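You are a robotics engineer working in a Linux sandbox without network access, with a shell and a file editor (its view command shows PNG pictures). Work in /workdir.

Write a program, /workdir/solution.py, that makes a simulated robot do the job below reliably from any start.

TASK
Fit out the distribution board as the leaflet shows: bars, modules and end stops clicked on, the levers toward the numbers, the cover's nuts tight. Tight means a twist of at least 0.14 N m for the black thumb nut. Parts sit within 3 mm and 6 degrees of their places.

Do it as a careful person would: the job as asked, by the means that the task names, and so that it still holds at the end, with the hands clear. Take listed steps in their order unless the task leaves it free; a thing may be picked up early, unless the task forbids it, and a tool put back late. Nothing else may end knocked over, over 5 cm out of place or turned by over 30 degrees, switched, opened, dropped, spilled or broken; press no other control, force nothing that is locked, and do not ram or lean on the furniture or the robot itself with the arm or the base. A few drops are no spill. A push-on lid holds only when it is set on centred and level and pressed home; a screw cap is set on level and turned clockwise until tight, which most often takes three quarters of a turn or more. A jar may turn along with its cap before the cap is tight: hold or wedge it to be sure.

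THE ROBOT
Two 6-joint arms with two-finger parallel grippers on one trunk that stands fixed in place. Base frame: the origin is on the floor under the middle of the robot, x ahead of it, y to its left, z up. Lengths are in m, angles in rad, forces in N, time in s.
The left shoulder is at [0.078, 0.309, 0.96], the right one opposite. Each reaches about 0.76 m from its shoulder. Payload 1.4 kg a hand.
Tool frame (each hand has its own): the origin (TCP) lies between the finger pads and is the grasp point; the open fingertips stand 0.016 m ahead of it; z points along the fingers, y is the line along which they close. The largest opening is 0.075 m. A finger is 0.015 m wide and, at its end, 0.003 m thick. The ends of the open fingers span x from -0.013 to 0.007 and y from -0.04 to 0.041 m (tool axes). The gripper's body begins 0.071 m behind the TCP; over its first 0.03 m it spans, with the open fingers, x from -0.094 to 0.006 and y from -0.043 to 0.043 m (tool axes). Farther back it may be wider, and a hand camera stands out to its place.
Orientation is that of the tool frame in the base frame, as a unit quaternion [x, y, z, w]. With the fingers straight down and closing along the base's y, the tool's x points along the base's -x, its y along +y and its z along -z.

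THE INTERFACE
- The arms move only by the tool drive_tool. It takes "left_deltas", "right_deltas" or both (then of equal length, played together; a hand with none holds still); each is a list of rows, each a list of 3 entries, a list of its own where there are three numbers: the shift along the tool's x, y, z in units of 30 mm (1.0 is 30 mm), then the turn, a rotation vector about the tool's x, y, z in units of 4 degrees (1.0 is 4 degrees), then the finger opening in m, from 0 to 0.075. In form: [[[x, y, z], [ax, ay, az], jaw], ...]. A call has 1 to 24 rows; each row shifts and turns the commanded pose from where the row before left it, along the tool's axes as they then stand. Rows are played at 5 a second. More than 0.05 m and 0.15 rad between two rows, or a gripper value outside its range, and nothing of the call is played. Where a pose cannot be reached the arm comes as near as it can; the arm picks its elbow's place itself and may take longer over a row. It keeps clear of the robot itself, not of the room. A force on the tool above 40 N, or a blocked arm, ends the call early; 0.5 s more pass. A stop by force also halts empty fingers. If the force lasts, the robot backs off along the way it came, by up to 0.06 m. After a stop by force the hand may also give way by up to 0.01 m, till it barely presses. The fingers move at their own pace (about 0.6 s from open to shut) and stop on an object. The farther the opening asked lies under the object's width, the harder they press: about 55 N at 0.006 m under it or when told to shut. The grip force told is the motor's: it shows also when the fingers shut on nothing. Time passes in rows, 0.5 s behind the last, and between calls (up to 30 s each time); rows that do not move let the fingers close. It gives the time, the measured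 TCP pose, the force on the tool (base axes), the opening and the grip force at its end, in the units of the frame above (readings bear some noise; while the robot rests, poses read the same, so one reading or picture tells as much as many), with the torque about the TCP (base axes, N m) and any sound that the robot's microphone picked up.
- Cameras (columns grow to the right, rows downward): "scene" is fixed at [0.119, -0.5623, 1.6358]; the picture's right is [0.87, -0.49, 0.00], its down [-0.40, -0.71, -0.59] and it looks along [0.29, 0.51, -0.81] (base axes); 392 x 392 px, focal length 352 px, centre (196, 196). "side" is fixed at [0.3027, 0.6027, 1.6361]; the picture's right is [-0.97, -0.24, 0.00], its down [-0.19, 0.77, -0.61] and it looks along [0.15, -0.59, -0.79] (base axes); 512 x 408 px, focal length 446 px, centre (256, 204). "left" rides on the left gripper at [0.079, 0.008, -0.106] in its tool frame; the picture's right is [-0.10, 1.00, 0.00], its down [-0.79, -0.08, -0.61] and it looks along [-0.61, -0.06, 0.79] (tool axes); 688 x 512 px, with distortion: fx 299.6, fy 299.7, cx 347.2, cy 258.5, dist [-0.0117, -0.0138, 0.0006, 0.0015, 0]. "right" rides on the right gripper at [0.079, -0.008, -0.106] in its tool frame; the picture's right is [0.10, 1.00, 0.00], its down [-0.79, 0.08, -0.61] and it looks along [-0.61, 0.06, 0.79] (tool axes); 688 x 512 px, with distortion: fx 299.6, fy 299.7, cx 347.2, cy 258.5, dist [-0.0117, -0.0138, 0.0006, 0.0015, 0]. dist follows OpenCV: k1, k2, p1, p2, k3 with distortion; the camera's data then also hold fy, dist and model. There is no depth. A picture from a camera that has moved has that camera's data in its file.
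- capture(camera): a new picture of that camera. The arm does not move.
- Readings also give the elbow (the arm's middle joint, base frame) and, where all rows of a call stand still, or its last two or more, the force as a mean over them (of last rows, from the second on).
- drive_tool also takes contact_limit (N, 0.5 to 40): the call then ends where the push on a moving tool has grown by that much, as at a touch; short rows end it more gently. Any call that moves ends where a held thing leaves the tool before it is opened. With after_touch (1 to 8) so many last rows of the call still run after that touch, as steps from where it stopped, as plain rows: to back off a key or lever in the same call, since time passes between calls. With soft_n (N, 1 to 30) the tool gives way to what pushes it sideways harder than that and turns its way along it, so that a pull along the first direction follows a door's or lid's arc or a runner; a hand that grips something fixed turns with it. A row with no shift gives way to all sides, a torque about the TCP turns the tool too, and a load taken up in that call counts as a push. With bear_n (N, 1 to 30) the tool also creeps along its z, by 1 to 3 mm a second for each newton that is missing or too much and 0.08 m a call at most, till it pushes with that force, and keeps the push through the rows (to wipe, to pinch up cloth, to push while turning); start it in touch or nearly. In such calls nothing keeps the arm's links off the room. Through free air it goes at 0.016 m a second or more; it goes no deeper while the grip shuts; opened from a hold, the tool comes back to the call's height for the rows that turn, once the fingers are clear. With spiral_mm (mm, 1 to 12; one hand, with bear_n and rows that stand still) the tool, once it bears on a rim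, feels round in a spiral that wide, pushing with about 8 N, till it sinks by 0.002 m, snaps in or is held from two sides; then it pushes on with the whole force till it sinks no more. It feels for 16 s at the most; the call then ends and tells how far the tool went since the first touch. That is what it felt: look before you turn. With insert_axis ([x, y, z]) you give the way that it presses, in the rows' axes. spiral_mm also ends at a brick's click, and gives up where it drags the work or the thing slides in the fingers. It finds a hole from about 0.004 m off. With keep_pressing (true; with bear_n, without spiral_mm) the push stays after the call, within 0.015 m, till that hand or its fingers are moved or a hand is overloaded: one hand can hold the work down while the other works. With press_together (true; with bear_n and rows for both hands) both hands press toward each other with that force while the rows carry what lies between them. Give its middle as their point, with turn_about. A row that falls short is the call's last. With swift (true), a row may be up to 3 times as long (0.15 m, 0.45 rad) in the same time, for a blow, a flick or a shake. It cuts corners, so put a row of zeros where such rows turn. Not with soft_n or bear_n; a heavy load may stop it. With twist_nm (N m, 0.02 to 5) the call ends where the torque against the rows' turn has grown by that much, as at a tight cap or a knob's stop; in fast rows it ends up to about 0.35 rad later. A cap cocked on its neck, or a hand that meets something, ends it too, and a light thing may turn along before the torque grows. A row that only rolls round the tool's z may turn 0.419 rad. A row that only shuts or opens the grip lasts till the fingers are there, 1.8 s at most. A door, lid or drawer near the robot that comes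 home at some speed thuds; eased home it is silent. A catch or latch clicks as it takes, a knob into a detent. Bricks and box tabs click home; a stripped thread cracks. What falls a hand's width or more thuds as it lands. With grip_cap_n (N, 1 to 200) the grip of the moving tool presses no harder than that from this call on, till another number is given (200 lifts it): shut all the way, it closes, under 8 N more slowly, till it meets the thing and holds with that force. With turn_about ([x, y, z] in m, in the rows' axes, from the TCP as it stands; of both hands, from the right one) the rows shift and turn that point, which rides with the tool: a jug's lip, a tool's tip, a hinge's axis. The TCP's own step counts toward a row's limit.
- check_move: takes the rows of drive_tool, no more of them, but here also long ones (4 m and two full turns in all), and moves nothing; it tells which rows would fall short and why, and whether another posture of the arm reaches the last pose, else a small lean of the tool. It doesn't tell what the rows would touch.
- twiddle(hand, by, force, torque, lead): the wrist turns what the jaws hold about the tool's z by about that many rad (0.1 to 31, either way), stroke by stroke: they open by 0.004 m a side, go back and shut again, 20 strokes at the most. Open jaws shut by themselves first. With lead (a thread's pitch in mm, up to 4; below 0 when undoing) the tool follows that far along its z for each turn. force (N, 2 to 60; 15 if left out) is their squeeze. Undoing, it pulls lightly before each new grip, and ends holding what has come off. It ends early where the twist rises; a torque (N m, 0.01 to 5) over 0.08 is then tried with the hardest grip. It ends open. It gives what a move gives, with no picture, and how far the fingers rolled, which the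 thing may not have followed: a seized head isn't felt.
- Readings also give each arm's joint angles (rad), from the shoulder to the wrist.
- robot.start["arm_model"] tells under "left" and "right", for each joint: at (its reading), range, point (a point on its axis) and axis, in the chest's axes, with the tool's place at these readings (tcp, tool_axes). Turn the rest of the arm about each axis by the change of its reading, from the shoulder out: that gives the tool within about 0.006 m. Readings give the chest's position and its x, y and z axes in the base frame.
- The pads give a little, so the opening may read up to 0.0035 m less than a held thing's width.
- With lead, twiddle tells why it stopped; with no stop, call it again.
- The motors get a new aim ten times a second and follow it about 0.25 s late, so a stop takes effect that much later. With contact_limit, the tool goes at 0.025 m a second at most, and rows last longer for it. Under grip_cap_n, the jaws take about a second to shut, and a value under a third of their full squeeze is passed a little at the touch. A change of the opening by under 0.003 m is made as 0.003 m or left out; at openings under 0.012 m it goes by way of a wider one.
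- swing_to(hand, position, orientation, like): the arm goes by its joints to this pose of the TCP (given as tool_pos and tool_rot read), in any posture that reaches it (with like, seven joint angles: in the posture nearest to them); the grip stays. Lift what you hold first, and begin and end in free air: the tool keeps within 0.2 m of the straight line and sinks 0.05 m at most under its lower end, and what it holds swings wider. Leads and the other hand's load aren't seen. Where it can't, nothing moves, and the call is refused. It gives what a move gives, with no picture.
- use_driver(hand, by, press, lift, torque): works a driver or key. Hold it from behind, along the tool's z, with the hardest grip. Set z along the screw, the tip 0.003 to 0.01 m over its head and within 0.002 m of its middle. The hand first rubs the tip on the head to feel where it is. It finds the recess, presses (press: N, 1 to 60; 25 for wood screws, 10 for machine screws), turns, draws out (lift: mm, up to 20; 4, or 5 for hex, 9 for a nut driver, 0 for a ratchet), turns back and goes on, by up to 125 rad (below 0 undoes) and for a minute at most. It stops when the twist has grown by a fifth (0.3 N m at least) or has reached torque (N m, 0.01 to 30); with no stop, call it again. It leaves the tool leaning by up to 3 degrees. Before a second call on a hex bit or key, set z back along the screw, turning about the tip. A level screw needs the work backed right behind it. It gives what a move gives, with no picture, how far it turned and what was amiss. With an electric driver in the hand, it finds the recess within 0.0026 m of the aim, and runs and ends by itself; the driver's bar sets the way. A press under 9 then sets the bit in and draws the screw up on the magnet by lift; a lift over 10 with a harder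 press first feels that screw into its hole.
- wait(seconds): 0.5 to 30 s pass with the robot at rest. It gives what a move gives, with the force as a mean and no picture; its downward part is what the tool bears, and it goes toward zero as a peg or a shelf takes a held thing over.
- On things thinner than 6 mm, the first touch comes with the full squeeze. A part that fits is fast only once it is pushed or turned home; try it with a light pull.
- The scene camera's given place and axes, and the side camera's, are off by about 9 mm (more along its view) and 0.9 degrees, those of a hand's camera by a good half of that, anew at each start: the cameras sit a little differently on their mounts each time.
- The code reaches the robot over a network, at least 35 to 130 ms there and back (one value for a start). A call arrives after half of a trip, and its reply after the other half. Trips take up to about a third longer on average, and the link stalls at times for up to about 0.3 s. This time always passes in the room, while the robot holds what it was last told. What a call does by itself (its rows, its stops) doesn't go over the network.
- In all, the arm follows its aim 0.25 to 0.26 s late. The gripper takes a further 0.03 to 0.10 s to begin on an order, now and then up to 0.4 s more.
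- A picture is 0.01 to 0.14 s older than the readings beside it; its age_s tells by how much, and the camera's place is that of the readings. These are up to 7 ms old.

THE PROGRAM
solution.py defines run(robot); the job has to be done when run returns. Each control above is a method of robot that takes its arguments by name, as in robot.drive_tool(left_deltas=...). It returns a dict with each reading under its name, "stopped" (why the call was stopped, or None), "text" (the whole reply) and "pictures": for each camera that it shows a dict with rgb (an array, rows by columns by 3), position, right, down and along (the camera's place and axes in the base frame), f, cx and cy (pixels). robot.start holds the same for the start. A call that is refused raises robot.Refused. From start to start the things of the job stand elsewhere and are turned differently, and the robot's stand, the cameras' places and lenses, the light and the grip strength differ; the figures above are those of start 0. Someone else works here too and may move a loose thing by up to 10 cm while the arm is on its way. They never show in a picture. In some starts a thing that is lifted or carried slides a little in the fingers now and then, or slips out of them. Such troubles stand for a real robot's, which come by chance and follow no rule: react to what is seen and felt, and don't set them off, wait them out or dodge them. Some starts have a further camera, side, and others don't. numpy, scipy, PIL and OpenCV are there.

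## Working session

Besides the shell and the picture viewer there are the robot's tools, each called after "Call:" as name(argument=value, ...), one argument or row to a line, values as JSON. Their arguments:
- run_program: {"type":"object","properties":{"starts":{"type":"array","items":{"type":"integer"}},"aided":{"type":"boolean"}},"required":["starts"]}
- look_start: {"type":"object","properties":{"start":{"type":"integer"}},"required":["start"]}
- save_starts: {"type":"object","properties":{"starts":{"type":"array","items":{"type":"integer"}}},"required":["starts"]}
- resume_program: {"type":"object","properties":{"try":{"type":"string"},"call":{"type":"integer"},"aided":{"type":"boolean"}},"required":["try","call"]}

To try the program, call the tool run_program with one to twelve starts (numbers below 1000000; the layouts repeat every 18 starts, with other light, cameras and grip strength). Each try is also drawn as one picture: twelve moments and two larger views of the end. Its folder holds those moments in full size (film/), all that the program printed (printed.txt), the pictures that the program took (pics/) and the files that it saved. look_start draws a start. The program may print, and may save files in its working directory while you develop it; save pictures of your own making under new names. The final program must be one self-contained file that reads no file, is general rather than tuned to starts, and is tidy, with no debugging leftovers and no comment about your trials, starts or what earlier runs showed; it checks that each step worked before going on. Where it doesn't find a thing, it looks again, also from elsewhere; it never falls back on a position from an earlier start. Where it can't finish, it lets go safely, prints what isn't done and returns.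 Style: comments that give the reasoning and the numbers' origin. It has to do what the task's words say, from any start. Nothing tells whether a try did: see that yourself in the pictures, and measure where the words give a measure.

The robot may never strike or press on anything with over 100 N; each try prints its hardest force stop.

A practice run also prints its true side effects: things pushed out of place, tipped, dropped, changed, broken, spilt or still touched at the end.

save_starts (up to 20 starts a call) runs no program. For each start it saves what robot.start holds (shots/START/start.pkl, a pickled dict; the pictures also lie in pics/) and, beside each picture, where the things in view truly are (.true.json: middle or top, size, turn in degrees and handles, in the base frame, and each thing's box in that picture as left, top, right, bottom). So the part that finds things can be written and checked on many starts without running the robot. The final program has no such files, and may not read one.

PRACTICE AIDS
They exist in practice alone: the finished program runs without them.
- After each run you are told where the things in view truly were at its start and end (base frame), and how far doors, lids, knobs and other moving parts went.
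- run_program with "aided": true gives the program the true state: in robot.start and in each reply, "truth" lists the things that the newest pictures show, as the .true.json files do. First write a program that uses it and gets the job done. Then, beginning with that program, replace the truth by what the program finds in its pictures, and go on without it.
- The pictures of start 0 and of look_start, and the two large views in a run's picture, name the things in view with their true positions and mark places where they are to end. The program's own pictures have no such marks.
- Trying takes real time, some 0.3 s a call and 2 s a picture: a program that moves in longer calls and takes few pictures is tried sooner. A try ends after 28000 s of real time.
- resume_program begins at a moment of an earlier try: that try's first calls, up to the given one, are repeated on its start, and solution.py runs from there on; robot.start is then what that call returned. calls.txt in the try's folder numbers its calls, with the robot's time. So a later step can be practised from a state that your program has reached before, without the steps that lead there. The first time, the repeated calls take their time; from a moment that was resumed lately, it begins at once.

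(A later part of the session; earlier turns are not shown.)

```bash
cd /workdir; cat src/n_actions.py
```

```text
# ---------------------------------------------------------------------------
# Taking, moving and setting down
# ---------------------------------------------------------------------------
HOME = np.array([-0.5, 0.1, 1.68, 1.35, 1.58, -0.3])  # beside the table, out of the other arm's way
# Joint angles, the same for both arms, from which the hands' cameras see the whole table from several sides.
SURVEY = np.array([(0.06, 0.34, 1.5, 1.37, 1.42, 0.03), (0.18, 0.58, 1.33, 1.1, 2.0, -1.75), (0.55, 0.41, 1.66, 0.84, 2.26, -1.88),
                   (0.38, 0.45, 1.45, 1.25, 1.6, 0.6), (0.08, 0.72, 1.19, 1.26, 0.9, 1.82), (-0.31, 0.68, 1.44, 0.73, 0.97, 1.93)])
SQUEEZE = 10 * MM  # the jaws are told so much under a thing's width; from 6 mm on that gives the full grip


def look(scene, arm):
    """A new picture, which corrects the arm's calibration and tells how its load sits."""
    view = scene.view(arm)
    scene.anchor(view)
    if DEBUG: print('   anchor %.2f/%d' % (view.found.score, view.found.count), view.found.twist[:3] / MM, view.found.twist[3:] / DEG)
    if arm.held:
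        scene.locate_held(view)
    if DEBUG: debug_picture(scene, view)
    return view


def obstacles_for(scene, arm):
    return scene.others(arm.held) + arm.other.bodies()


def travel(scene, arm, T):
    if arm.adrift or arm.played > 400:
        arm.regain_track()
    arm.follow(route(arm, T, obstacles_for(scene, arm)))


def hover(scene, arm, T):
    """Go to where the hand is just clear above the pose T, and look."""
    go_home(scene, arm.other)
    travel(scene, arm, above(arm, T, obstacles_for(scene, arm)))
    return look(scene, arm)


def go_home(scene, arm):
    if norm(arm.q - HOME) > 0.15:
        travel(scene, arm, scene.calibration.tool(arm.side, HOME))


def rise(scene, arm):
    """Go straight up until hand and load are clear."""
    arm.follow(arm.line(above(arm, arm.tool(), obstacles_for(scene, arm)), 8 * MM))


def descend(arm, T, careful=False):
    """Come straight down to a pose, after moving over it."""
    over = raised(arm, T, max(0.0, apply(arm.tool(), PAD)[2] - apply(T, PAD)[2]))
    if careful:
        arm.settle(over, 0.8 * MM, tries=3)
    arm.follow(arm.line(over, 8 * MM) * (not careful) + arm.line(T, 8 * MM, over), free=False)


def differ(A, B, shift, turn):
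    """Whether two poses are more than so many mm or degrees apart."""
    way = twist_between(A, B)
    return norm(way[:3]) > shift * MM or norm(way[3:]) > turn * DEG


def find_again(scene, view, thing, doubt=3.0):
    """Measure a thing from close by. Gives whether it is still near enough to where the plan had it."""
    before = thing.T
    if colour_match(view, thing, scene.others(thing))[1] < 0.2:  # it is hidden from here
        return True
    if scene.locate(view, thing, doubt, 1.3 * doubt) < (0.9 if doubt > 2 else 0.45) and scene.locate(view, thing, 10, 15) < 1.25:
        scene.forget(thing)
        raise Trouble("the %s is not where it was" % thing.kind.name)
    return not differ(before, thing.T, 6, 7)


def grip(arm, thing, step):
    """Shut the jaws. Gives whether they hold something of the right width; the pads give by up to 3.5 mm."""
    arm.set_jaw(max(0.0, step.width - SQUEEZE))
    if DEBUG: print('   closed %.1f on %.1f' % (arm.width / MM, step.width / MM), 'miss', (inv(thing.T @ step.grasp @ leaning(step.lean)) @ arm.tool())[:3, 3] / MM)
    if not -4 * MM < arm.width - step.width < 3 * MM:
        arm.set_jaw(step.width + step.room)
        return False
    # The flat jaws have turned the thing square to them and pushed it to their middle.
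    held = inv(arm.tool()) @ thing.T
    across, pads = held[:3, :3] @ step.grasp[:3, 1], apply(held @ step.grasp, PAD)
    turn = unit(cross(across, Y)) * math.acos(min(1.0, across[1]))
    arm.held, arm.grip = thing, twisted(held, np.concatenate([-pads[1] * Y, turn]), pads)
    arm.first_grip, arm.grip_doubt = arm.grip, 2.5 if step.lean else 0.8 if thing.flat else 1.5
    arm.holding, arm.closed, thing.flat = step.width, arm.width, False
    return True


def let_go(arm, room):
    arm.held = None
    arm.set_jaw(arm.holding + room)


def pick(scene, thing, step, *_):
    arm, grasp = step.arm, step.grasp @ leaning(step.lean)
    arm.jaw = min(step.width + step.room, WIDE_OPEN)
    if not find_again(scene, hover(scene, arm, thing.T @ grasp), thing):
        return
    descend(arm, thing.T @ grasp, step.room < AMPLE_ROOM or step.lean or not thing.flat)
    if not find_again(scene, look(scene, arm), thing, 1.5):
        rise(scene, arm)
        return
    T = thing.T @ grasp
    arm.settle(T, 1.2 * MM, tries=5, height=0.7)
    miss = apply(arm.tool(), PAD) - apply(T, PAD)
    if miss[2] > 4.5 * MM or norm(miss) > 7 * MM:
        raise Trouble("the fingers do not get round the %s" % thing.kind.name)
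    # For a flat thing the fingertips are let rest on the table, so that they get all of its height.
    if height_of(hand_at(arm.side, T, arm.jaw)) < 2.5 * MM:
        arm.follow([arm.motors(shifted(T, -1.5 * MM * Z))], free=False)
    if not grip(arm, thing, step):
        raise Trouble("the jaws have missed the %s" % thing.kind.name)
    rise(scene, arm)
    look(scene, arm)


def set_down(scene, thing, step, *_):
    arm = step.arm
    hover(scene, arm, step.T @ inv(arm.grip))
    T = step.T @ inv(arm.grip)
    descend(arm, shifted(T, (lacking_height(hand_at(arm.side, T, arm.width)) - 2.5 * MM) * Z))
    if thing.middle()[2] - apply(step.T, thing.shape.middle)[2] > MOST_DROP + 6 * MM:
        raise Trouble("the %s does not get down to the table" % thing.kind.name)
    let_go(arm, step.room)
    thing.T, thing.flat = step.T, True
    rise(scene, arm)
    find_again(scene, look(scene, arm), thing)


def lay_down(scene, thing, step):
    """Lower a thing to the table however it hangs in the hand, and leave it to be looked for anew."""
    arm, T = step.arm, step.T @ step.grasp
    hover(scene, arm, T)
    descend(arm, shifted(T, -3 * MM * Z))
    let_go(arm, step.room)
    scene.forget(thing)
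    rise(scene, arm)


def hand_over(scene, thing, offer, take, *_):
    giver, taker = offer.arm, take.arm
    go_home(scene, taker)
    travel(scene, giver, offer.T @ offer.grasp)
    look(scene, giver)
    if differ(inv(offer.grasp), giver.grip, 4, 6):
        return
    taker.jaw = min(take.width + take.room, WIDE_OPEN)
    travel(scene, taker, thing.T @ take.grasp @ pose(-0.04 * Z))
    # The two arms' calibrations may disagree by some millimetres, so the taker goes by its own pictures.
    for back, doubt in ((0.018, 4.0), (0.0, 1.5)):
        view = look(scene, taker)
        if scene.locate(view, thing, doubt, 0.6 * doubt) < 1.0 and back:
            scene.locate_offered(view)
            if differ(inv(offer.grasp), giver.grip, 6, 6):
                return
        T = thing.T @ take.grasp
        start = T @ pose(apply(inv(T), taker.tool()[:3, 3])[2] * Z)
        taker.follow(taker.line(start, 8 * MM) + taker.line(T @ pose(-back * Z), 8 * MM, start))
    taker.settle(T, 1.2 * MM, tries=3, height=1.0)
    taken = grip(taker, thing, take)
    leaver = giver if taken else taker
    if taken:
        let_go(giver, offer.room)
    leaver.follow(leaver.line(leaver.tool() @ pose(-0.04 * Z), 10 * MM))
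    go_home(scene, leaver)
    if not taken:
        raise Trouble("the %s hand has missed the %s" % (taker.name, thing.kind.name))
    look(scene, taker)


def drag(scene, thing, step, *_):
    """Draw a thing along with a fingertip pressed on it: rubber holds better on the thing than that does on wood."""
    arm, shift = step.arm, step.T[:3, 3] - thing.T[:3, 3]
    arm.jaw = 0.0
    if not find_again(scene, hover(scene, arm, thing.T @ step.grasp), thing):
        return
    T = thing.T @ step.grasp
    descend(arm, T, True)
    force = 6 * (0.4 * unit(shift) - Z)
    path = arm.line(shifted(T, 1.1 * shift), 6 * MM, T)  # the thing lags by about a tenth
    commands = arm.lead([arm.q] * 2 + path + path[-1:] * 2)
    play({arm: [q + share * arm.push(q, force, FINGERTIP) for q, share in zip(commands, [0.5] + [1] * (len(path) + 1) + [0.5, 0])]})
    thing.T = step.T
    rise(scene, arm)
    view = look(scene, arm)
    scene.locate(view, thing, 10, 15)
    find_again(scene, view, thing)


# ---------------------------------------------------------------------------
# Fitting
# ---------------------------------------------------------------------------
# How far over its seat a part first meets its counterpart and how far down it is led before it is pressed (mm), how
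# hard it is pressed (N), and whether it clicks. The rail's clips take at about 14 N, those of the bars at about 21 N.
Fitting = namedtuple("Fitting", "depth lowest force clicks")
ASIDE = 4 * MM  # so far from its neighbour a part comes down, to be led against that only just over the rail
LEAN = 3.5  # N, against that neighbour


def fitting_of(thing):
    others = {ENTRY: Fitting(22, -2, 8, False), BUSBAR: Fitting(7.4, -2, 12, False), COVER: Fitting(14, -2, 8, False),
              NUT: Fitting(4, 1.5, 5, False)}
    return Fitting(5.5, -2, 24, True) if is_bar(thing) else others.get(thing.shape, Fitting(5, -2, 22, True))


def free_side(scene, seat):
    """The direction along the rail from the part next to a seat to that seat; zero if it has no neighbour."""
    ways = [seat[:3, 3] - other.T[:3, 3] for other in scene.things if other.fitted]
    return next((unit(way) for way in ways if abs(way[2]) < 1 * MM and norm(way) < 0.04), np.zeros(3))


def press(arm, force, point, lean=np.zeros(3)):
    """Push down with a point of the tool and ease off again. A lean to the side comes first, while there is little friction."""
    shares = [(share, 1) for share in (0.05, 0.1) * bool(lean.any()) + (0.2, 0.4, 0.6, 0.8, 1, 1, 1)]
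    shares += [(0.6, 0.6), (0.3, 0.3), (0.1, 0)]
    more = np.array([arm.push(arm.q, -force * Z, point), arm.push(arm.q, lean, point)])
    arm.lag.fade(len(shares), 0)
    try:
        play({arm: [arm.lag.command(arm.q, np.zeros(6)) + share @ more for share in shares]})
    except Trouble:  # the joints' friction adds to the force reading and may set off the robot's stop
        if arm.has_lost():
            raise


def grip_anew(arm, shift):
    """Let a part that is down on the rail stand up by itself, and take it again with the hand shifted."""
    thing = arm.held
    let_go(arm, TIGHT_ROOM)
    arm.settle(shifted(arm.tool(), shift), 1 * MM, tries=3)
    arm.set_jaw(max(0.0, arm.holding - SQUEEZE))
    arm.held, arm.grip, arm.grip_doubt = thing, inv(arm.tool()) @ thing.T, 2.5
    arm.first_grip, arm.closed = arm.grip, max(arm.width, arm.holding - 4 * MM)


def press_home(scene, arm, thing):
    """Press on the top of a part that lies in its seat with the shut fingertips, until it clicks."""
    arm.set_jaw(0.0)
    T = shifted(arm.tool(), apply(thing.T, thing.shape.high[2] * Z) - apply(arm.tool(), FINGERTIP))
    descend(arm, shifted(T, 5 * MM * Z), True)
    arm.settle(shifted(T, 5 * MM * Z), 1 * MM, FINGERTIP, 4)
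    arm.follow(arm.line(shifted(T, -2 * MM * Z), 4 * MM), free=False)
    for force in (24, 28):
        if not arm.clicked:
            press(arm, force, FINGERTIP)
    rise(scene, arm)


class Search:
    """Where the way in may truly lie, as chances on a grid round the seat (mm). The camera tells distances worst, so
    the doubt is longest along its view. Each try that fails rules out its surroundings."""

    CELL, CATCH = 0.25, 1.2  # the parts find their way from so far off

    def __init__(self, ray):
        self.places = np.moveaxis(np.mgrid[-24:25, -24:25], 0, -1) * self.CELL
        level = unit(ray[:2])
        along, across = self.places @ level, self.places @ (level[1], -level[0])
        self.chance = np.exp(-0.5 * ((along / (0.8 + 1.2 * norm(unit(ray)[:2]))) ** 2 + across ** 2))
        self.heights, self.felt = along * ray[2] / max(norm(ray[:2]), 0.5 * abs(ray[2])), []

    def aim(self):
        chance = self.chance
        if self.felt:  # a part that meets the rim early is farther from the camera than it seemed
            chance = chance * np.exp(-0.5 * ((self.heights - np.median(self.felt)) / 1.2) ** 2)
        best = cv2.GaussianBlur(chance, (0, 0), 0.8 / self.CELL).argmax()
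        return np.append(self.places.reshape(-1, 2)[best], 0) * MM

    def tried(self, place, early):
        self.chance *= 1 - 0.8 * np.exp(-(np.linalg.norm(self.places - place, axis=2) / self.CATCH) ** 4)
        self.felt += [early] if -1.5 < early < 4 else []


def rests_in(scene, arm, thing, seat, outlooks):
    """Whether a part is seen in its seat. If the hand's shadow hides it, the hand goes to some other outlooks."""
    for q in [None, *outlooks]:
        if q is not None:
            travel(scene, arm, scene.calibration.tool(arm.side, q))
        thing.T = seat
        score = scene.locate(look(scene, arm), thing, 2, 2)
        if DEBUG: print('   rests', (inv(seat) @ thing.T)[:3, 3] / MM, rotvec((inv(seat) @ thing.T)[:3, :3]) / DEG, '%.2f' % score)
        if score > 0.9:
            return not differ(seat, thing.T, 3, 180 if thing.shape is NUT else 6)
    return False


def fit_in(scene, thing, step, *_):
    arm, seat, how, free = step.arm, step.T, fitting_of(thing), free_side(scene, step.T)

    def tool_at(offset, height):
        return shifted(seat, offset + height * MM * Z) @ inv(arm.grip)

    def miss():
        return (thing.T[:3, 3] - seat[:3, 3]) / MM

    # What has clicked on cannot be taken off again, so this is the time to make sure of its colour and its way round.
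    if scene.reconsider([hover(scene, arm, tool_at(ASIDE * free, 0))], thing, 0.15):
        arm.grip = arm.first_grip = inv(arm.tool()) @ thing.T
        return
    if differ(inv(step.grasp), arm.grip, 2.5, 4):
        return
    descend(arm, tool_at(ASIDE * free, how.depth + 5), True)
    search, arm.clicked = Search(thing.middle() - (arm.tool() @ arm.mount)[:3, 3]), False
    drift, silent, rims, down = np.zeros(3), 0, [], 1.8  # a part that reads less than `down` over its seat is in it
    for attempt in range(12):
        if attempt % (2 if how.clicks else 3) == 0:
            look(scene, arm)
            if differ(inv(step.grasp), arm.grip, 4, 8):
                rise(scene, arm)
                return
        aim, foot = search.aim(), arm.grip[:3, 3]
        over = tool_at(aim - drift + 0.25 * ASIDE * free, how.depth + 3)
        if arm.settle(over, (0.9 if how.clicks else 0.6) * MM, foot, 4) > 5 * MM:
            raise Trouble("something is in the way of the %s" % thing.kind.name)
        if DEBUG: print('   hover', where(arm, seat))
        # A part on the rail is led against its neighbour and leant on that while it is pressed: that is its place.
        arm.follow(arm.line(tool_at(aim - drift - 0.6 * ASIDE * free, how.lowest), 4 * MM, over), free=False)
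        if DEBUG: print('   lowered', where(arm, seat), 'aim', (seat[:3, :3].T @ aim / MM)[:2].round(1))
        search.tried(miss()[:2], miss()[2] - how.depth)
        # Sticking joints bend the way down much the same each time, so the next try allows for that.
        off = (np.diag((1, 1, 0)) - np.outer(free, free)) @ (miss() * MM - aim)
        drift = np.clip(drift + 0.55 * off, -4 * MM, 4 * MM)
        if miss()[2] < (7 if not how.clicks else down if norm(off) > 2.8 * MM else np.inf):
            press(arm, how.force, foot, -LEAN * free)
            if DEBUG: print('   pressed', where(arm, seat), arm.clicked)
            if how.clicks and not is_bar(thing) and not arm.clicked and miss()[2] < down:
                silent += 1
                if silent % 3 == 0:  # it may sit askew in the hand, or the fingertips may touch its neighbour before it does
                    grip_anew(arm, 2 * MM * free)
                press(arm, how.force + 6, arm.grip[:3, 3], -LEAN * free)
                if DEBUG: print('   * pressed harder', silent, where(arm, seat), arm.clicked)
            if arm.clicked or (is_bar(thing) or not how.clicks) and miss()[2] < down and norm(miss()[:2]) < 4:
                break
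            if miss()[2] > down and norm(miss()[:2]) < 3.5:  # the rim tells how far off the heights are
                rims.append(miss()[2] - how.depth)
                down = np.clip(np.median(rims) + 2, 1.8, 4)
        arm.follow(arm.line(over, 6 * MM))
    else:
        raise Trouble("the %s does not go in" % thing.kind.name)
    if thing.shape is NUT:
        catch_thread(arm, thing)
    thing.T = seat = pose(seat[:3, 3], rz(heading(seat)))
    # A click says that a part is home, whatever befalls the hand as it leaves. The others have to be seen there.
    try:
        let_go(arm, TIGHT_ROOM)
        rise(scene, arm)
    finally:
        thing.fitted = how.clicks and arm.clicked
    if not thing.fitted and rests_in(scene, arm, thing, seat, () if how.clicks else SURVEY[[3, 0]]):
        if is_bar(thing):  # it may be down on its pegs and still click only once it is let go
            press_home(scene, arm, Body(thing.shape, seat))
            if DEBUG: print('   * pressed home', arm.clicked)
        if arm.clicked or not how.clicks:
            thing.T, thing.fitted = seat, True


ACTIONS = {"pick": pick, "set down": set_down, "lay down": lay_down, "offer": hand_over, "drag": drag, "fit": fit_in}


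# ---------------------------------------------------------------------------
# Tightening the nuts. An upright hand hardly reaches the studs, so the hand
# may be tilted and then circles the nut.
# ---------------------------------------------------------------------------
NUT_WIDTH, NUT_ROOM = 22 * MM, 10 * MM
TURN_STEP = 7.2 * DEG
NUT_GRIP = 55  # N; the pads then slip round the nut at about 0.5 N m, which spares the thread
TIGHT = 0.22  # N m; a margin on the 0.14 asked for


def catch_thread(arm, nut):
    """Turn a nut a little before it is let go, so that the fingers cannot lift it off again."""
    tools = [twisted(arm.tool(), np.concatenate([np.zeros(3), -k * TURN_STEP * Z]), nut.middle()) for k in range(1, 4)]
    with contextlib.suppress(Trouble):
        arm.follow([arm.motors(T) for T in tools], free=False)


def best_stroke(scene, nut, doubt):
    """An arm and its poses, in the nut's frame, for a long clockwise stroke with the hand as upright as it can be."""
    angles, options, obstacles = -np.arange(round(2 * math.pi / TURN_STEP)) * TURN_STEP, [], scene.others(nut)
    for tilt in np.arange(-50, 51, 10) * DEG:
        # A corner of a tilted fingertip comes lower, so such a hand grips higher.
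        grasps = poses((10 + 2 * abs(tilt)) * MM * Z, turns(2, angles) @ ry(tilt) @ DOWN) @ pose(MM * X - PAD)
        tools = shifted(nut.T, (seat_of(scene, (0, 0, POST_TOP + 3))[2, 3] - nut.T[2, 3]) * Z) @ grasps
        for arm in scene.arms:
            room = arm.calibration.rough_motors(arm.side, tools)[1]
            good = [free > 0.15 and clearance(hand_at(arm.side, T, NUT_WIDTH + NUT_ROOM), obstacles, 2 * MM) > 1.5 * MM
                    for T, free in zip(tools, room)]
            for first, count in itertools.product(range(len(angles)), range(5, 24, 2)):
                part = np.arange(first, first + count + 1) % len(angles)
                if all(good[k] for k in part):
                    cost = 13 / count + abs(tilt) + 6 * max(0, 0.45 - room[part].min()) ** 2 + doubt * np.random.random()
                    options.append((cost, arm, grasps[part]))
    if not options:
        raise Trouble("no hand can turn the nut")
    return min(options, key=lambda entry: entry[0])[1:]


def turn_once(arm, nut, stroke):
    """Grip the nut, turn it and let go. Gives whether it resisted, and how far it was turned."""
    path = [arm.motors(nut.T @ grasp) for grasp in stroke]
    if arm.settle(nut.T @ stroke[0], 1.5 * MM, tries=4, height=0.7) > 4 * MM:
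        raise Trouble("the fingers do not get round the nut")
    try:
        arm.set_jaw(NUT_WIDTH - SQUEEZE, grip_cap_n=NUT_GRIP)
        if abs(arm.width - NUT_WIDTH) > 4 * MM:
            raise Trouble("the jaws have missed the nut")
        stopped = arm.follow(path[1:], free=False, twist_nm=TIGHT)["stopped"]
        reached = np.linalg.norm(path - arm.q, axis=1).argmin()
        if DEBUG: print('   * twist %.2f' % (arm.torque + cross(arm.tool()[:3, 3] - nut.middle(), arm.force))[2], reached, 'z %.2f' % ((nut.T[2, 3] - TABLE_Z) / MM - 70), 'hand', apply(inv(nut.T) @ arm.tool(), PAD) / MM, arm.force, 'w %.1f' % (arm.width / MM), truth_of(arm, nut, 'nut'))
    finally:
        arm.set_jaw(NUT_WIDTH + NUT_ROOM, grip_cap_n=200)
    if arm.adrift:
        arm.regain_track()
    arm.follow(path[:max(reached, 1)][::-1])
    return "torque" in (stopped or ""), reached * TURN_STEP


def tighten(scene, nut, doubt):
    """Turn a nut down stroke by stroke until it stands firm."""
    arm, stroke = best_stroke(scene, nut, doubt)
    if DEBUG: print('PLAN stroke', arm.name, (len(stroke) - 1) * 7.2, 'tilt %.0f' % (math.acos(-stroke[0][2, 2]) / DEG))
    down = seat_of(scene, (0, 0, POST_TOP + 3))[2, 3]
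    arm.jaw = NUT_WIDTH + NUT_ROOM
    hover(scene, arm, nut.T @ stroke[0])
    descend(arm, nut.T @ stroke[0], True)
    firm, strokes_left = 0, 2 * math.pi * (THREAD / PITCH + 3) / (TURN_STEP * (len(stroke) - 1))
    # Friction in the joints can pass for resistance once, so it has to be felt again, and more often while the count
    # of turns says that the nut is not yet down.
    while firm < (2 if nut.T[2, 3] < down + 0.3 * MM else 4):
        if strokes_left < 0:
            raise Trouble("the nut does not get tight")
        resisted, angle = turn_once(arm, nut, stroke)
        firm, strokes_left = (firm + 1) * resisted, strokes_left - 1
        nut.T = shifted(nut.T, -min(angle / (2 * math.pi) * PITCH * MM, nut.T[2, 3] - down) * Z)
    rise(scene, arm)
    seen = Thing(nut.kind, shifted(nut.T, (down - nut.T[2, 3]) * Z))
    found = fit(look(scene, arm), [seen], scene.others(nut), TABLE, seen.middle(), spread((0.7, 0.7, 3), 0.5))
    if DEBUG: print('   * nut ends', found.twist[:3] / MM, '%.2f' % found.score)
    if found.twist[2] > 3 * MM:  # one picture tells its height to about 1.5 mm
        nut.T = shifted(seen.T, found.twist[2] * Z)
        raise Trouble("the nut is not down on the cover")
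    nut.T = seen.T
```

```bash
cd /workdir; cat src/o_job.py src/m_seats.py src/k_grasps.py; cat dev/final.py dev/dv.py | head -150
```

```text
# ---------------------------------------------------------------------------
# The job
# ---------------------------------------------------------------------------
MOST_TROUBLES, MOST_ACTIONS = 14, 60  # for one part


def move_both(scene, q):
    play({arm: [q, q] for arm in scene.arms})


def calibrate_cameras(scene):
    for q in SURVEY:
        move_both(scene, q)
        shots = []
        for jaw in (WIDE_OPEN, 0.04, 0.012):
            for arm in scene.arms:
                arm.jaw = jaw
            play({arm: [q] * 3 for arm in scene.arms})
            shots.append([(arm.picture(), arm.width) for arm in scene.arms])
        with contextlib.suppress(Trouble):
            for arm, own in zip(scene.arms, zip(*shots)):
                calibrate_camera(arm, own)
            return
    raise Trouble("the hands' cameras do not show the fingers")


def survey(scene, vary=0.0):
    """Look over the whole table and find every loose thing. With `vary` (rad) it looks from other places."""
    views = []
    # The first two joints vary only outward and upward, which keeps the hands off each other and off the parts.
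    for q in SURVEY + vary * (np.random.default_rng().uniform(-1, 1, SURVEY.shape) - (1, 1, 0, 0, 0, 0)):
        move_both(scene, q)
        views.append([scene.view(arm) for arm in scene.arms])
    move_both(scene, HOME)
    views = [view for k in (0, 3, 4, 2, 5, 1) for view in views[k]]  # those that show the base best come first
    first = not scene.fixtures
    if first:
        scene.calibrate(views)
    for view in views:
        scene.anchor(view)
    if first:
        scene.find_fixtures(views)
    scene.find_things(views, tumbled=not first)
    scene.surveyed = True
    if DEBUG: print('SURVEY', *['%s %s %s%.2f' % (t.kind.name, t.middle(), '' if t.flat else 'PROPPED ', t.score) for t in scene.things if not t.fitted], 'missing %s' % [k for k in KINDS if scene.missing(KINDS[k])], sep='\n  ')


def choose(scene, kind, seat):
    """The loose thing of a kind for a seat: the one in hand, else the leftmost for a seat on the left."""
    loose = [thing for thing in scene.things if thing.kind is kind and not thing.fitted]
    side = 1 if seat[1, 3] > scene.base.T[1, 3] else -1
    return max(loose, key=lambda thing: side * thing.middle()[1] + any(arm.held is thing for arm in scene.arms), default=None)


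def advance(scene, thing, seat, doubt, park=False, away_from=None):
    """Do the next step that brings a thing nearer to its seat or, to park it, to a free place. Gives that step's verb."""
    if DEBUG: save_state('a%d' % scene.arms[0].robot.n, scene, scene.arms[0].robot)
    planner = Planner(scene, thing, doubt, away_from=away_from)
    steps = planner.plan(seat, park)
    if not steps and not np.isfinite(planner.starts()[0]).any():
        step = planner.drag()
        # A drag may tip a thing or leave it behind, so after a failure the way is rather cleared for a grip.
        blocker = (doubt or not step) and not park and blocker_of(scene, thing, not step)
        if blocker:
            put_aside(scene, blocker, doubt, thing)
            return "clear"
        steps = [step or planner.drag(0)]
    elif not steps:
        steps = [planner.way_down()]
    if not any(steps):
        raise Trouble("there is no way to bring the %s to its seat" % thing.kind.name)
    if DEBUG: print('PLAN', thing.kind.name, show_steps(steps), '%.1f' % planner.total, 't=%.0f call %d cpu %.0f' % (scene.arms[0].robot.t, scene.arms[0].robot.n, time.process_time()))
    step = steps[0]
    try:
        ACTIONS[step.verb](scene, thing, *steps)
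    except Trouble:
        if not any(arm.has_lost() for arm in scene.arms):  # a slip comes by chance; anything else may happen again
            scene.letdowns.append((step.arm, step.T @ step.grasp))
        raise
    return step.verb


def put_aside(scene, thing, doubt, away_from=None):
    seat = seat_of(scene, dict(SEATS)[thing.kind.name])
    for _ in range(6):
        if advance(scene, thing, seat, doubt, True, away_from).endswith("down") and thing.flat:
            return
    raise Trouble("the %s cannot be put aside" % thing.kind.name)


def in_the_way(scene, wanted):
    """A thing other than the wanted one that is in a hand or lies in the base; or None."""
    held = [arm.held for arm in scene.arms if arm.held]
    strays = [thing for thing in scene.things if not thing.fitted and thing.shape is not COVER and overlap(thing, scene.base) > 0.5]
    return next((thing for thing in held or strays if thing is not wanted), None)


def recover(scene):
    """After a trouble: forget what has been dropped and get the hands clear."""
    for arm in scene.arms:
        if arm.has_lost():
            scene.forget(arm.held)
            arm.held = None
    for arm in scene.arms:
        with contextlib.suppress(Trouble):
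            if height_of(arm.bodies()) < 0.08:
                rise(scene, arm)


def start_over(scene, wanted, wholly):
    """Perhaps things are not as believed: lay down what is held and forget what is doubtful, or all that is loose."""
    for arm in scene.arms:
        with contextlib.suppress(Trouble):
            if step := arm.held and Planner(scene, arm.held).way_down():
                lay_down(scene, arm.held, step)
    recover(scene)
    if not any(arm.held for arm in scene.arms):
        for thing in [thing for thing in scene.things if not thing.fitted]:
            if wholly or thing is wanted or not thing.flat:
                scene.forget(thing)


def install(scene, kind, seat):
    """Bring one part to its seat, whatever happens on the way. Gives whether it is there."""
    thing, troubles, surveys, scene.letdowns = None, 0, 0, []
    for _ in range(MOST_ACTIONS):
        try:
            thing, doubt = thing if thing and thing.fitted else choose(scene, kind, seat), min(0.3 * troubles, 1.0)
            stray = in_the_way(scene, thing)
            if thing and thing.fitted:
                if thing.shape is NUT:
                    tighten(scene, thing, doubt)
                return True
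            if not (thing and scene.surveyed or any(arm.held for arm in scene.arms)):
                for arm in scene.arms:
                    go_home(scene, arm)
                survey(scene, min(0.08 * surveys, 0.16))
                surveys += 1
            elif stray:
                put_aside(scene, stray, doubt)
            else:
                advance(scene, thing, seat, doubt)
        except (Trouble, ValueError, cv2.error) as trouble:  # the last two: a picture or a plan that makes no sense
            if DEBUG and not isinstance(trouble, Trouble): __import__('traceback').print_exc(file=sys.stdout)
            print("%s: %s" % (kind.name, trouble))
            troubles += 1
            recover(scene)
            if troubles % 3 == 0:
                start_over(scene, thing, troubles == 9)
        if troubles > MOST_TROUBLES or surveys > 5 + troubles:
            break
    return False


def begin(scene):
    """Get to know the cameras, the arms and the table. Gives whether that worked."""
    for attempt in range(4):
        try:
            calibrate_cameras(scene)
            survey(scene, min(0.08 * attempt, 0.16))
            return True
        except Trouble as trouble:
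            print("looking round: %s" % trouble)
    return False


def leave(scene):
    """Put down whatever is still in a hand, and take the hands away."""
    for arm in scene.arms:
        for doubt in (0.0, 0.5, 1.0):
            try:
                if arm.held:
                    put_aside(scene, arm.held, doubt)
                go_home(scene, arm)
            except Trouble as trouble:
                print("leaving: %s" % trouble)
                recover(scene)
        if arm.held:  # no set-down could be planned: lower it until it touches
            with contextlib.suppress(Trouble):
                arm.follow(arm.line(shifted(arm.tool(), -(height_of(arm.bodies()) + 3 * MM) * Z), 8 * MM), False, contact_limit=12)
                let_go(arm, JAW_ROOM)
                rise(scene, arm)


def run(robot):
    scene, to_do = Scene(robot), list(SEATS)
    if begin(scene):
        while to_do and install(scene, KINDS[to_do[0][0]], seat_of(scene, to_do[0][1])):
            to_do.pop(0)
    leave(scene)
    print("Not done: %s." % ", ".join(name for name, _ in to_do) if to_do else "The board is fitted out and closed.")


# The leaflet's steps in their order: what goes where (mm, in the board's frame).
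SEATS = ([("blue bar", (61, 62, 14)), ("green bar", (61, -62, 14)), ("cable entry", (-78, 60, FLOOR)), ("cable entry", (-78, -60, FLOOR)),
          ("main switch", (0, 90, FOOT)), ("leakage breaker", (0, 54, FOOT))]
         + [(band + " breaker", (0, 27 - 18 * k, FOOT)) for k, band in enumerate(BANDS[2:])]
         + [("blank module", (0, -99, FOOT)), ("end stop", (0, 113, FOOT)), ("end stop", (0, -113, FOOT)),
            ("busbar", (-36.5, -27, FOOT + 46 - 7.4)), ("cover", (0, 0, POST_TOP - 40)),
            ("thumb nut", (0, STUD_Y, POST_TOP + 3 + THREAD)), ("thumb nut", (0, -STUD_Y, POST_TOP + 3 + THREAD))])


def seat_of(scene, place):
    return scene.base.T @ pose(np.array(place) * MM)


# ---------------------------------------------------------------------------
# Ways to hold each kind of thing
# ---------------------------------------------------------------------------
def grips_of(kind, from_below):
    """Pairs of faces to grip: the axis across them, their distance, and where the pads may go, with a cost (mm)."""
    half = kind.shape.high[1] / MM
    if is_module(kind.shape):  # by its nose, by a shoulder, or by its flanks
        offsets = (-3, 0, 3) if half < 10 else (-9, 0, 9)
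        return [(X, 45, [((0, y, 58), abs(y) * 0.01) for y in offsets]),
                (Z, 46, [((x, y, 23), 0.3) for x in (-36, 36) for y in offsets[::2]]),
                (Y, 2 * half, [((x, 0, z), 0.2) for x, z in ((0, 55), (-28, 33), (28, 33))])]
    if kind.shape is STOP:
        return [(X, 48, [((0, y, z), y * y * 0.01) for y in (-5, -3, 0, 3, 5) for z in (22, 30)]),
                (Z, 35, [((0, y, 22.5), 0.2 + y * y * 0.01) for y in (-5, -3, 3, 5)]), (Y, 10, [((0, 0, 28), 0.1)])]
    if kind.shape is ENTRY:
        return [(X, 14, [((0, y, 14), abs(y) * 0.02) for y in (-7, 0, 7)]),
                (Y, 32, [((x, 0, 14), 0.3 + abs(x) * 0.02) for x in (-3, 0, 3)]), (Z, 22, [((x, 0, 11), 0.3) for x in (-3, 3)])]
    if kind.shape is NUT:
        places = [((0, 0, 10), 0.0), ((0, 0, 5) if from_below else (0, 0, 11.5), 0.1)]
        return [(rz(a * DEG) @ X, 22, places) for a in range(0, 180, 15)]
    if kind.shape is BUSBAR:
        return [(X, 6, [((0, y, 18), abs(y) * 0.01) for y in (-40, 0, 40)]),
                (Y, 17.6, [((x, y, z), 0.4 + abs(y) * 0.01) for x in (-5, 5) for y in (-40, 0, 40) for z in (19.5, 21.5)]),
                (Z, 20.4, [((x, y, 10.2), 0.4) for x in (-5, 5) for y in (-40, -35, 0, 35, 40)]),
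                (Z, 12.4, [((x, y, 6.2), 0.5) for x in (-5, 5) for y in (-58, -22, -18, 18, 22, 58)])]
    if kind.shape is COVER:
        return [(X, 6.2, [((x, y, z), abs(y) * 0.02 + (z - 53) * 0.05) for x in (-56.3, 56.3) for y in (-15, 0, 15) for z in (53, 56)])]
    return [(X, 12, [((0, y, z), abs(y) * 0.01 + (z - 11) * 0.03) for y in (-24, -12, 0, 12, 24) for z in (11, 14)]),
            (Z, 22, [((x, y, 11), 0.1) for x in (-3, 3) for y in (-30, 0, 30)])]


class Grasps:
    """All grasps of a kind, as poses of the tool in the thing's frame: the hand swivels about the jaws' axis."""

    known = {}

    def __init__(self, kind, from_below):
        found, thing = [], [Body(kind.shape, np.eye(4))]
        for axis, width, places in grips_of(kind, from_below):
            first = -Z if abs(axis[2]) < 0.5 else -Y
            for angle in np.arange(-170, 181, 10) * DEG:
                along = rot(axis * angle) @ first
                for place, cost in places if along[2] < 0.5 or from_below else ():
                    for y in (axis, -axis):
                        T = pose(np.array(place) * MM, frame(y, along)) @ pose(-PAD)
                        if clearance(hand_at(1, T, (width + 5) * MM), thing, 3 * MM) > 1.5 * MM:
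                            found.append((T, width * MM, cost))
        self.T, self.width, self.cost = map(np.array, zip(*found))

    @classmethod
    def of(cls, kind, from_below):
        key = tuple(kind.shape.high[:2]) + (is_module(kind.shape), from_below)
        if key not in cls.known:
            cls.known[key] = cls(kind, from_below)
        return cls.known[key]
"""python dev/final.py : write the self-contained solution to final/solution.py"""
import re,sys,os,ast,builtins
sys.path.insert(0,'/workdir/dev'); import build
L=[l for l in build.source().split('\n') if not re.match(r'\s*if DEBUG\b',l) and not re.match(r'\s*(thing|again)\.score = score$',l)]
s='\n'.join(L); assert 'DEBUG' not in s
os.makedirs('/workdir/final',exist_ok=True); open('/workdir/final/solution.py','w').write(s)
tree=ast.parse(s); used={}; made=set(dir(builtins))
for n in ast.walk(tree):
    if isinstance(n,ast.Name): 
        if isinstance(n.ctx,ast.Load): used[n.id]=1
        else: made.add(n.id)
    elif isinstance(n,(ast.FunctionDef,ast.ClassDef)): made.add(n.name)
    elif isinstance(n,ast.arg): made.add(n.arg)
    elif isinstance(n,ast.alias): made.add((n.asname or n.name).split('.')[0])
    elif isinstance(n,ast.ExceptHandler) and n.name: made.add(n.name)
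attrs={n.attr for n in ast.walk(tree) if isinstance(n,ast.Attribute) and isinstance(n.ctx,ast.Load)}
print('lines',len(L),'undefined',set(used)-made)
print('unused',sorted(x for x in made-set(dir(builtins))-set(used)-attrs))
print('unused attrs',sorted({n.attr for n in ast.walk(tree) if isinstance(n,ast.Attribute) and isinstance(n.ctx,ast.Store)}-attrs))
for f in ast.walk(tree):
    if isinstance(f,ast.FunctionDef):
        st={n.id for n in ast.walk(f) if isinstance(n,ast.Name) and isinstance(n.ctx,ast.Store)}|{a.arg for a in f.args.args}; ld={n.id for n in ast.walk(f) if isinstance(n,ast.Name) and isinstance(n.ctx,ast.Load)}
        if st-ld-{'_','self'}: print('  local unused in',f.name,st-ld-{'_','self'})
print('long lines',[(i+1,len(l)) for i,l in enumerate(L) if len(l)>140])
"""development helpers"""
import sys,pickle,glob,os,time
for _f in sorted(glob.glob('/workdir/src/[a-y]_*.py')): exec(compile(open(_f).read(),_f,'exec'))
DEBUG=False
np.set_printoptions(precision=3,suppress=True,linewidth=170)
def cam_pose(p): 
    U,_,V=np.linalg.svd(np.column_stack([p['right'],p['down'],p['along']])); return pose(p['position'],U@V)
def grid(ims,n):
    ims=list(ims); h=max(i.shape[0] for i in ims); w=max(i.shape[1] for i in ims)
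    ims=[cv2.copyMakeBorder(i,0,h-i.shape[0],0,w-i.shape[1],0) for i in ims]
    while len(ims)%n: ims.append(np.zeros_like(ims[0]))
    return np.vstack([np.hstack(ims[i:i+n]) for i in range(0,len(ims),n)])
def overlay(view,bodies,others,table,size=None,s=2,label='',pad=25,gamma=1.0,full=False):
    es=[Edges(view,[b],[o for o in list(bodies)+list(others) if o is not b],table,limit=3000) for b in bodies]
    uv=np.vstack([view.project(e.P) for e in es])
    x0=y0=0; x1,y1=view.size
    if len(uv) and not full:
        x0,y0=np.maximum(uv.min(0)-pad,0).astype(int); x1,y1=np.minimum(uv.max(0)+pad,view.size).astype(int)
    if size: s=min(size[0]/(x1-x0),size[1]/(y1-y0))
    im=np.ascontiguousarray(view.rgb[y0:y1,x0:x1,::-1])
    if gamma!=1: im=(255*(im/255.)**gamma).astype('u1')
    im=cv2.resize(im,None,fx=s,fy=s,interpolation=cv2.INTER_CUBIC)
    for e in es:
        if not len(e): continue
        uv,n,_=e.in_picture(view,e.P)
        for u,m in zip(uv,n):
            c=(u-[x0,y0]+0.5)*s-0.5; t=np.array([-m[1],m[0]])*2
            cv2.line(im,tuple(np.round((c-t)*16).astype(int)),tuple(np.round((c+t)*16).astype(int)),(255,0,255),1,cv2.LINE_AA,4)
    im=np.ascontiguousarray(im[::-1,::-1]); cv2.putText(im,label,(3,14),0,0.5,(0,255,255),1); return im
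def rectify(view,T,xr,yr,z,res,grid_mm=10):
    """picture on plane z of frame T; X up, Y left (mm)"""
    xs=np.arange(xr[1],xr[0],-res); ys=np.arange(yr[1],yr[0],-res)
    P=np.stack(np.broadcast_arrays(xs[:,None],ys[None,:],float(z)),-1)*MM
    uv=view.project(apply(T,P)).astype('f4'); im=cv2.remap(np.ascontiguousarray(view.rgb[...,::-1]),uv[...,0],uv[...,1],cv2.INTER_CUBIC)
    if grid_mm:
      for x in range(int(np.ceil(xr[0]/grid_mm))*grid_mm,int(xr[1]),grid_mm):
        cv2.putText(im,str(x),(0,int((xr[1]-x)/res)+4),0,0.35,(0,255,255))
        for y in range(int(np.ceil(yr[0]/grid_mm))*grid_mm,int(yr[1]),grid_mm): cv2.circle(im,(int(round((yr[1]-y)/res)),int(round((xr[1]-x)/res))),1,(255,0,255),-1)
      for y in range(int(np.ceil(yr[0]/grid_mm))*grid_mm,int(yr[1]),grid_mm): cv2.putText(im,str(y),(int((yr[1]-y)/res)-8,10),0,0.35,(0,255,255))
    return im
def refit_planes(shape,items,table,fixed=(),iters=4,sig=1.5,verbose=True,ps=0.01):
    """items: (view, T, others). Free offsets of all planes, with per-view poses. Prints changes."""
    nP=len(shape.planes); d=np.zeros(nP); tw=np.zeros((len(items),6))
    E=[Edges(v,[Body(shape,T)],o,(table if table is not None else T),limit=3000) for v,T,o in items]
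    for it in range(iters):
        span=[4,3,2.5,2,2,2][it]; N=nP+6*len(items); rows=[];res=[];ws=[]
        for k,((v,T,o),e) in enumerate(zip(items,E)):
            src=shape.source[e.index]; i1=shape.first[src[:,0]]+src[:,1]; i2=shape.first[src[:,0]]+src[:,2]
            A=np.stack([shape.planes[i1,:3],shape.planes[i2,:3]],1).astype(float); Ai=T[:3,:3]@np.linalg.pinv(A)
            P=e.P+Ai[:,:,0]*d[i1,None]+Ai[:,:,1]*d[i2,None]; P=apply(twisted(np.eye(4),tw[k],T[:3,3]),P)
            off,found,gain=e.measure(v,P,span); J=np.zeros((len(P),N)); r=np.arange(len(P))
            J[r,i1]=np.einsum('ij,ij->i',Ai[:,:,0],e.side)*gain; J[r,i2]=np.einsum('ij,ij->i',Ai[:,:,1],e.side)*gain
            J[:,nP+6*k:nP+6*k+6]=np.hstack([e.side,np.cross(P-T[:3,3],e.side)])*gain[:,None]
            rows.append(J); res.append(off); ws.append(found**2*e.weight*4)
        J=np.vstack(rows); r=np.concatenate(res); w0=np.concatenate(ws)
        pr=np.r_[np.full(nP,1/(sig*MM)**2),np.tile([1/ps**2]*3+[1/.03**2]*3,len(items))]
        for k,s in enumerate(shape.solids):
            sl=slice(shape.first[k],shape.first[k]+len(s.planes))
            if s.print_only: pr[sl][np.abs(s.planes[:,2])>.9]=1e10
        for k,n in fixed:
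            s=shape.solids[k]; pr[shape.first[k]:shape.first[k]+len(s.planes)][np.abs(s.planes[:,:3]@n)>.9]=1e11
        x=np.r_[d,tw.ravel()]; st=np.zeros(N)
        for _ in range(4):
            w=w0/(1+((r-J@st)/(0.35*span))**2)**2; H=J.T@(J*w[:,None])+np.diag(pr); st=np.linalg.solve(H,J.T@(w*r)-pr*x)
        x+=st; d=x[:nP]; tw=x[nP:].reshape(-1,6)
    sd=np.sqrt(np.diag(np.linalg.inv(H)))[:nP]; names=list(COLOURS)
    for k,s in enumerate(shape.solids):
        if s.smooth and len(s.planes)>8:
            sl=slice(shape.first[k],shape.first[k]+len(s.planes)); n=s.planes[:,:3]; m=np.abs(n[:,2])<.5
            W=1/sd[sl][m]; c=np.linalg.lstsq(np.c_[n[m,:2],np.ones(m.sum())]*W[:,None],d[sl][m]*W,rcond=None)[0]
            top=np.argmax(n[:,2]); print(k,names[s.paint],'rod centre',np.round((s.corners.mean(0)[:2]+c[:2])*1e3,1),'dr %.1f'%(c[2]*1e3),'top %.1f'%((s.corners[:,2].max()+d[sl][top])*1e3)); continue
        out=[]
        for ax in range(3):
            for sg in(-1,1):
                j=np.argmax(s.planes[:,ax]*sg); g=shape.first[k]+j
                out.append(('%6.1f'%(sg*(-s.planes[j,3]+d[g])*1e3))+('?' if sd[g]>0.6*MM else ' '))
        print('%2d %-8s'%(k,names[s.paint]),'x',out[0],out[1],'y',out[2],out[3],'z',out[4],out[5])
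    return [twisted(T,t) for (v,T,o),t in zip(items,tw)]
def logged(fn):
    import traceback
    def run(robot):
        sys.stdout=open('log.txt','w',buffering=1); t0=time.time()
        try: fn(robot)
        except Exception: traceback.print_exc(file=sys.stdout); sys.__stdout__.write('EXC\n')
        print('wall %.0f cpu %.0f'%(time.time()-t0,time.process_time()))
    return run
def make_arms(robot):
    cal=Calibration(); L,R=Arm(robot,'left',cal),Arm(robot,'right',cal); L.other,R.other=R,L; return cal,L,R
class Counted:
    """robot wrapper that counts calls and logs them"""
    def __init__(s,robot,n=0): s.__dict__.update(robot=robot,n=n,verbose=False,t=0)
    def __getattr__(s,k):
        v=getattr(s.robot,k)
        if not callable(v) or k=='Refused': return v
        def f(**kw):
            if s.n>s.__dict__.get('limit',1e9): raise Watchdog()
            s.n+=1; r=v(**kw); s.t=r.get('time_s',s.t); s.truth=r.get('truth',s.__dict__.get('truth'))
            extra={x:r[x] for x in r if not x.startswith(('left_','right_','chest','left joints allow','right joints allow','taken')) and x not in('time_s','text','pictures','stopped','truth','stops so far')}
            if extra or r.get('stopped'): print('   [call %d %s]'%(s.n,k),r.get('stopped'),extra)
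            return r
        return f
def _ids():
    d={'kind:'+k:v for k,v in KINDS.items()}; d.update({'shape:'+k:v.shape for k,v in KINDS.items()}); d.update(basekind=BASE_KIND,base=BASE,rest=REST); return d
def save_state(name,obj,robot):
    ids={id(v):k for k,v in _ids().items()}; ids[id(robot)]='robot'
    class P(pickle.Pickler):
        def persistent_id(s,o): return ids.get(id(o))
    P(open(name+'.state','wb')).dump((obj,robot.n)); print('STATE',name,'at call',robot.n,'t',robot.t)
def load_state(path,robot):
    ids=_ids(); ids['robot']=robot
    class U(pickle.Unpickler):
        def persistent_load(s,k): return ids[k]
    obj,robot.n=U(open(path,'rb')).load(); return obj
class Stub: pass
def offline(state,start):
    """load a state offline; gives (obj, viewer) where viewer(path, jaw) makes a View from a saved picture"""
    import json
    robot=Stub(); robot.start=pickle.load(open(f'/workdir/shots/{start}/start.pkl','rb'))
    o=load_state(state,robot); sc=o[0] if isinstance(o,tuple) else o
    cal,L,R=make_arms(robot); m0={'left':L.mount,'right':R.mount}
    def viewer(path,jaw):
        p=json.load(open(path.replace('.png','.json'))); p['rgb']=cv2.imread(path)[...,::-1].copy()
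        a=[a for a in sc.arms if a.name in os.path.basename(path)][0]
        a.q=inverse(a.side,camera_pose(p)@inv(m0[a.name]))[0]; a.width=jaw
        return sc.view(a,p)
    return o,viewer
```

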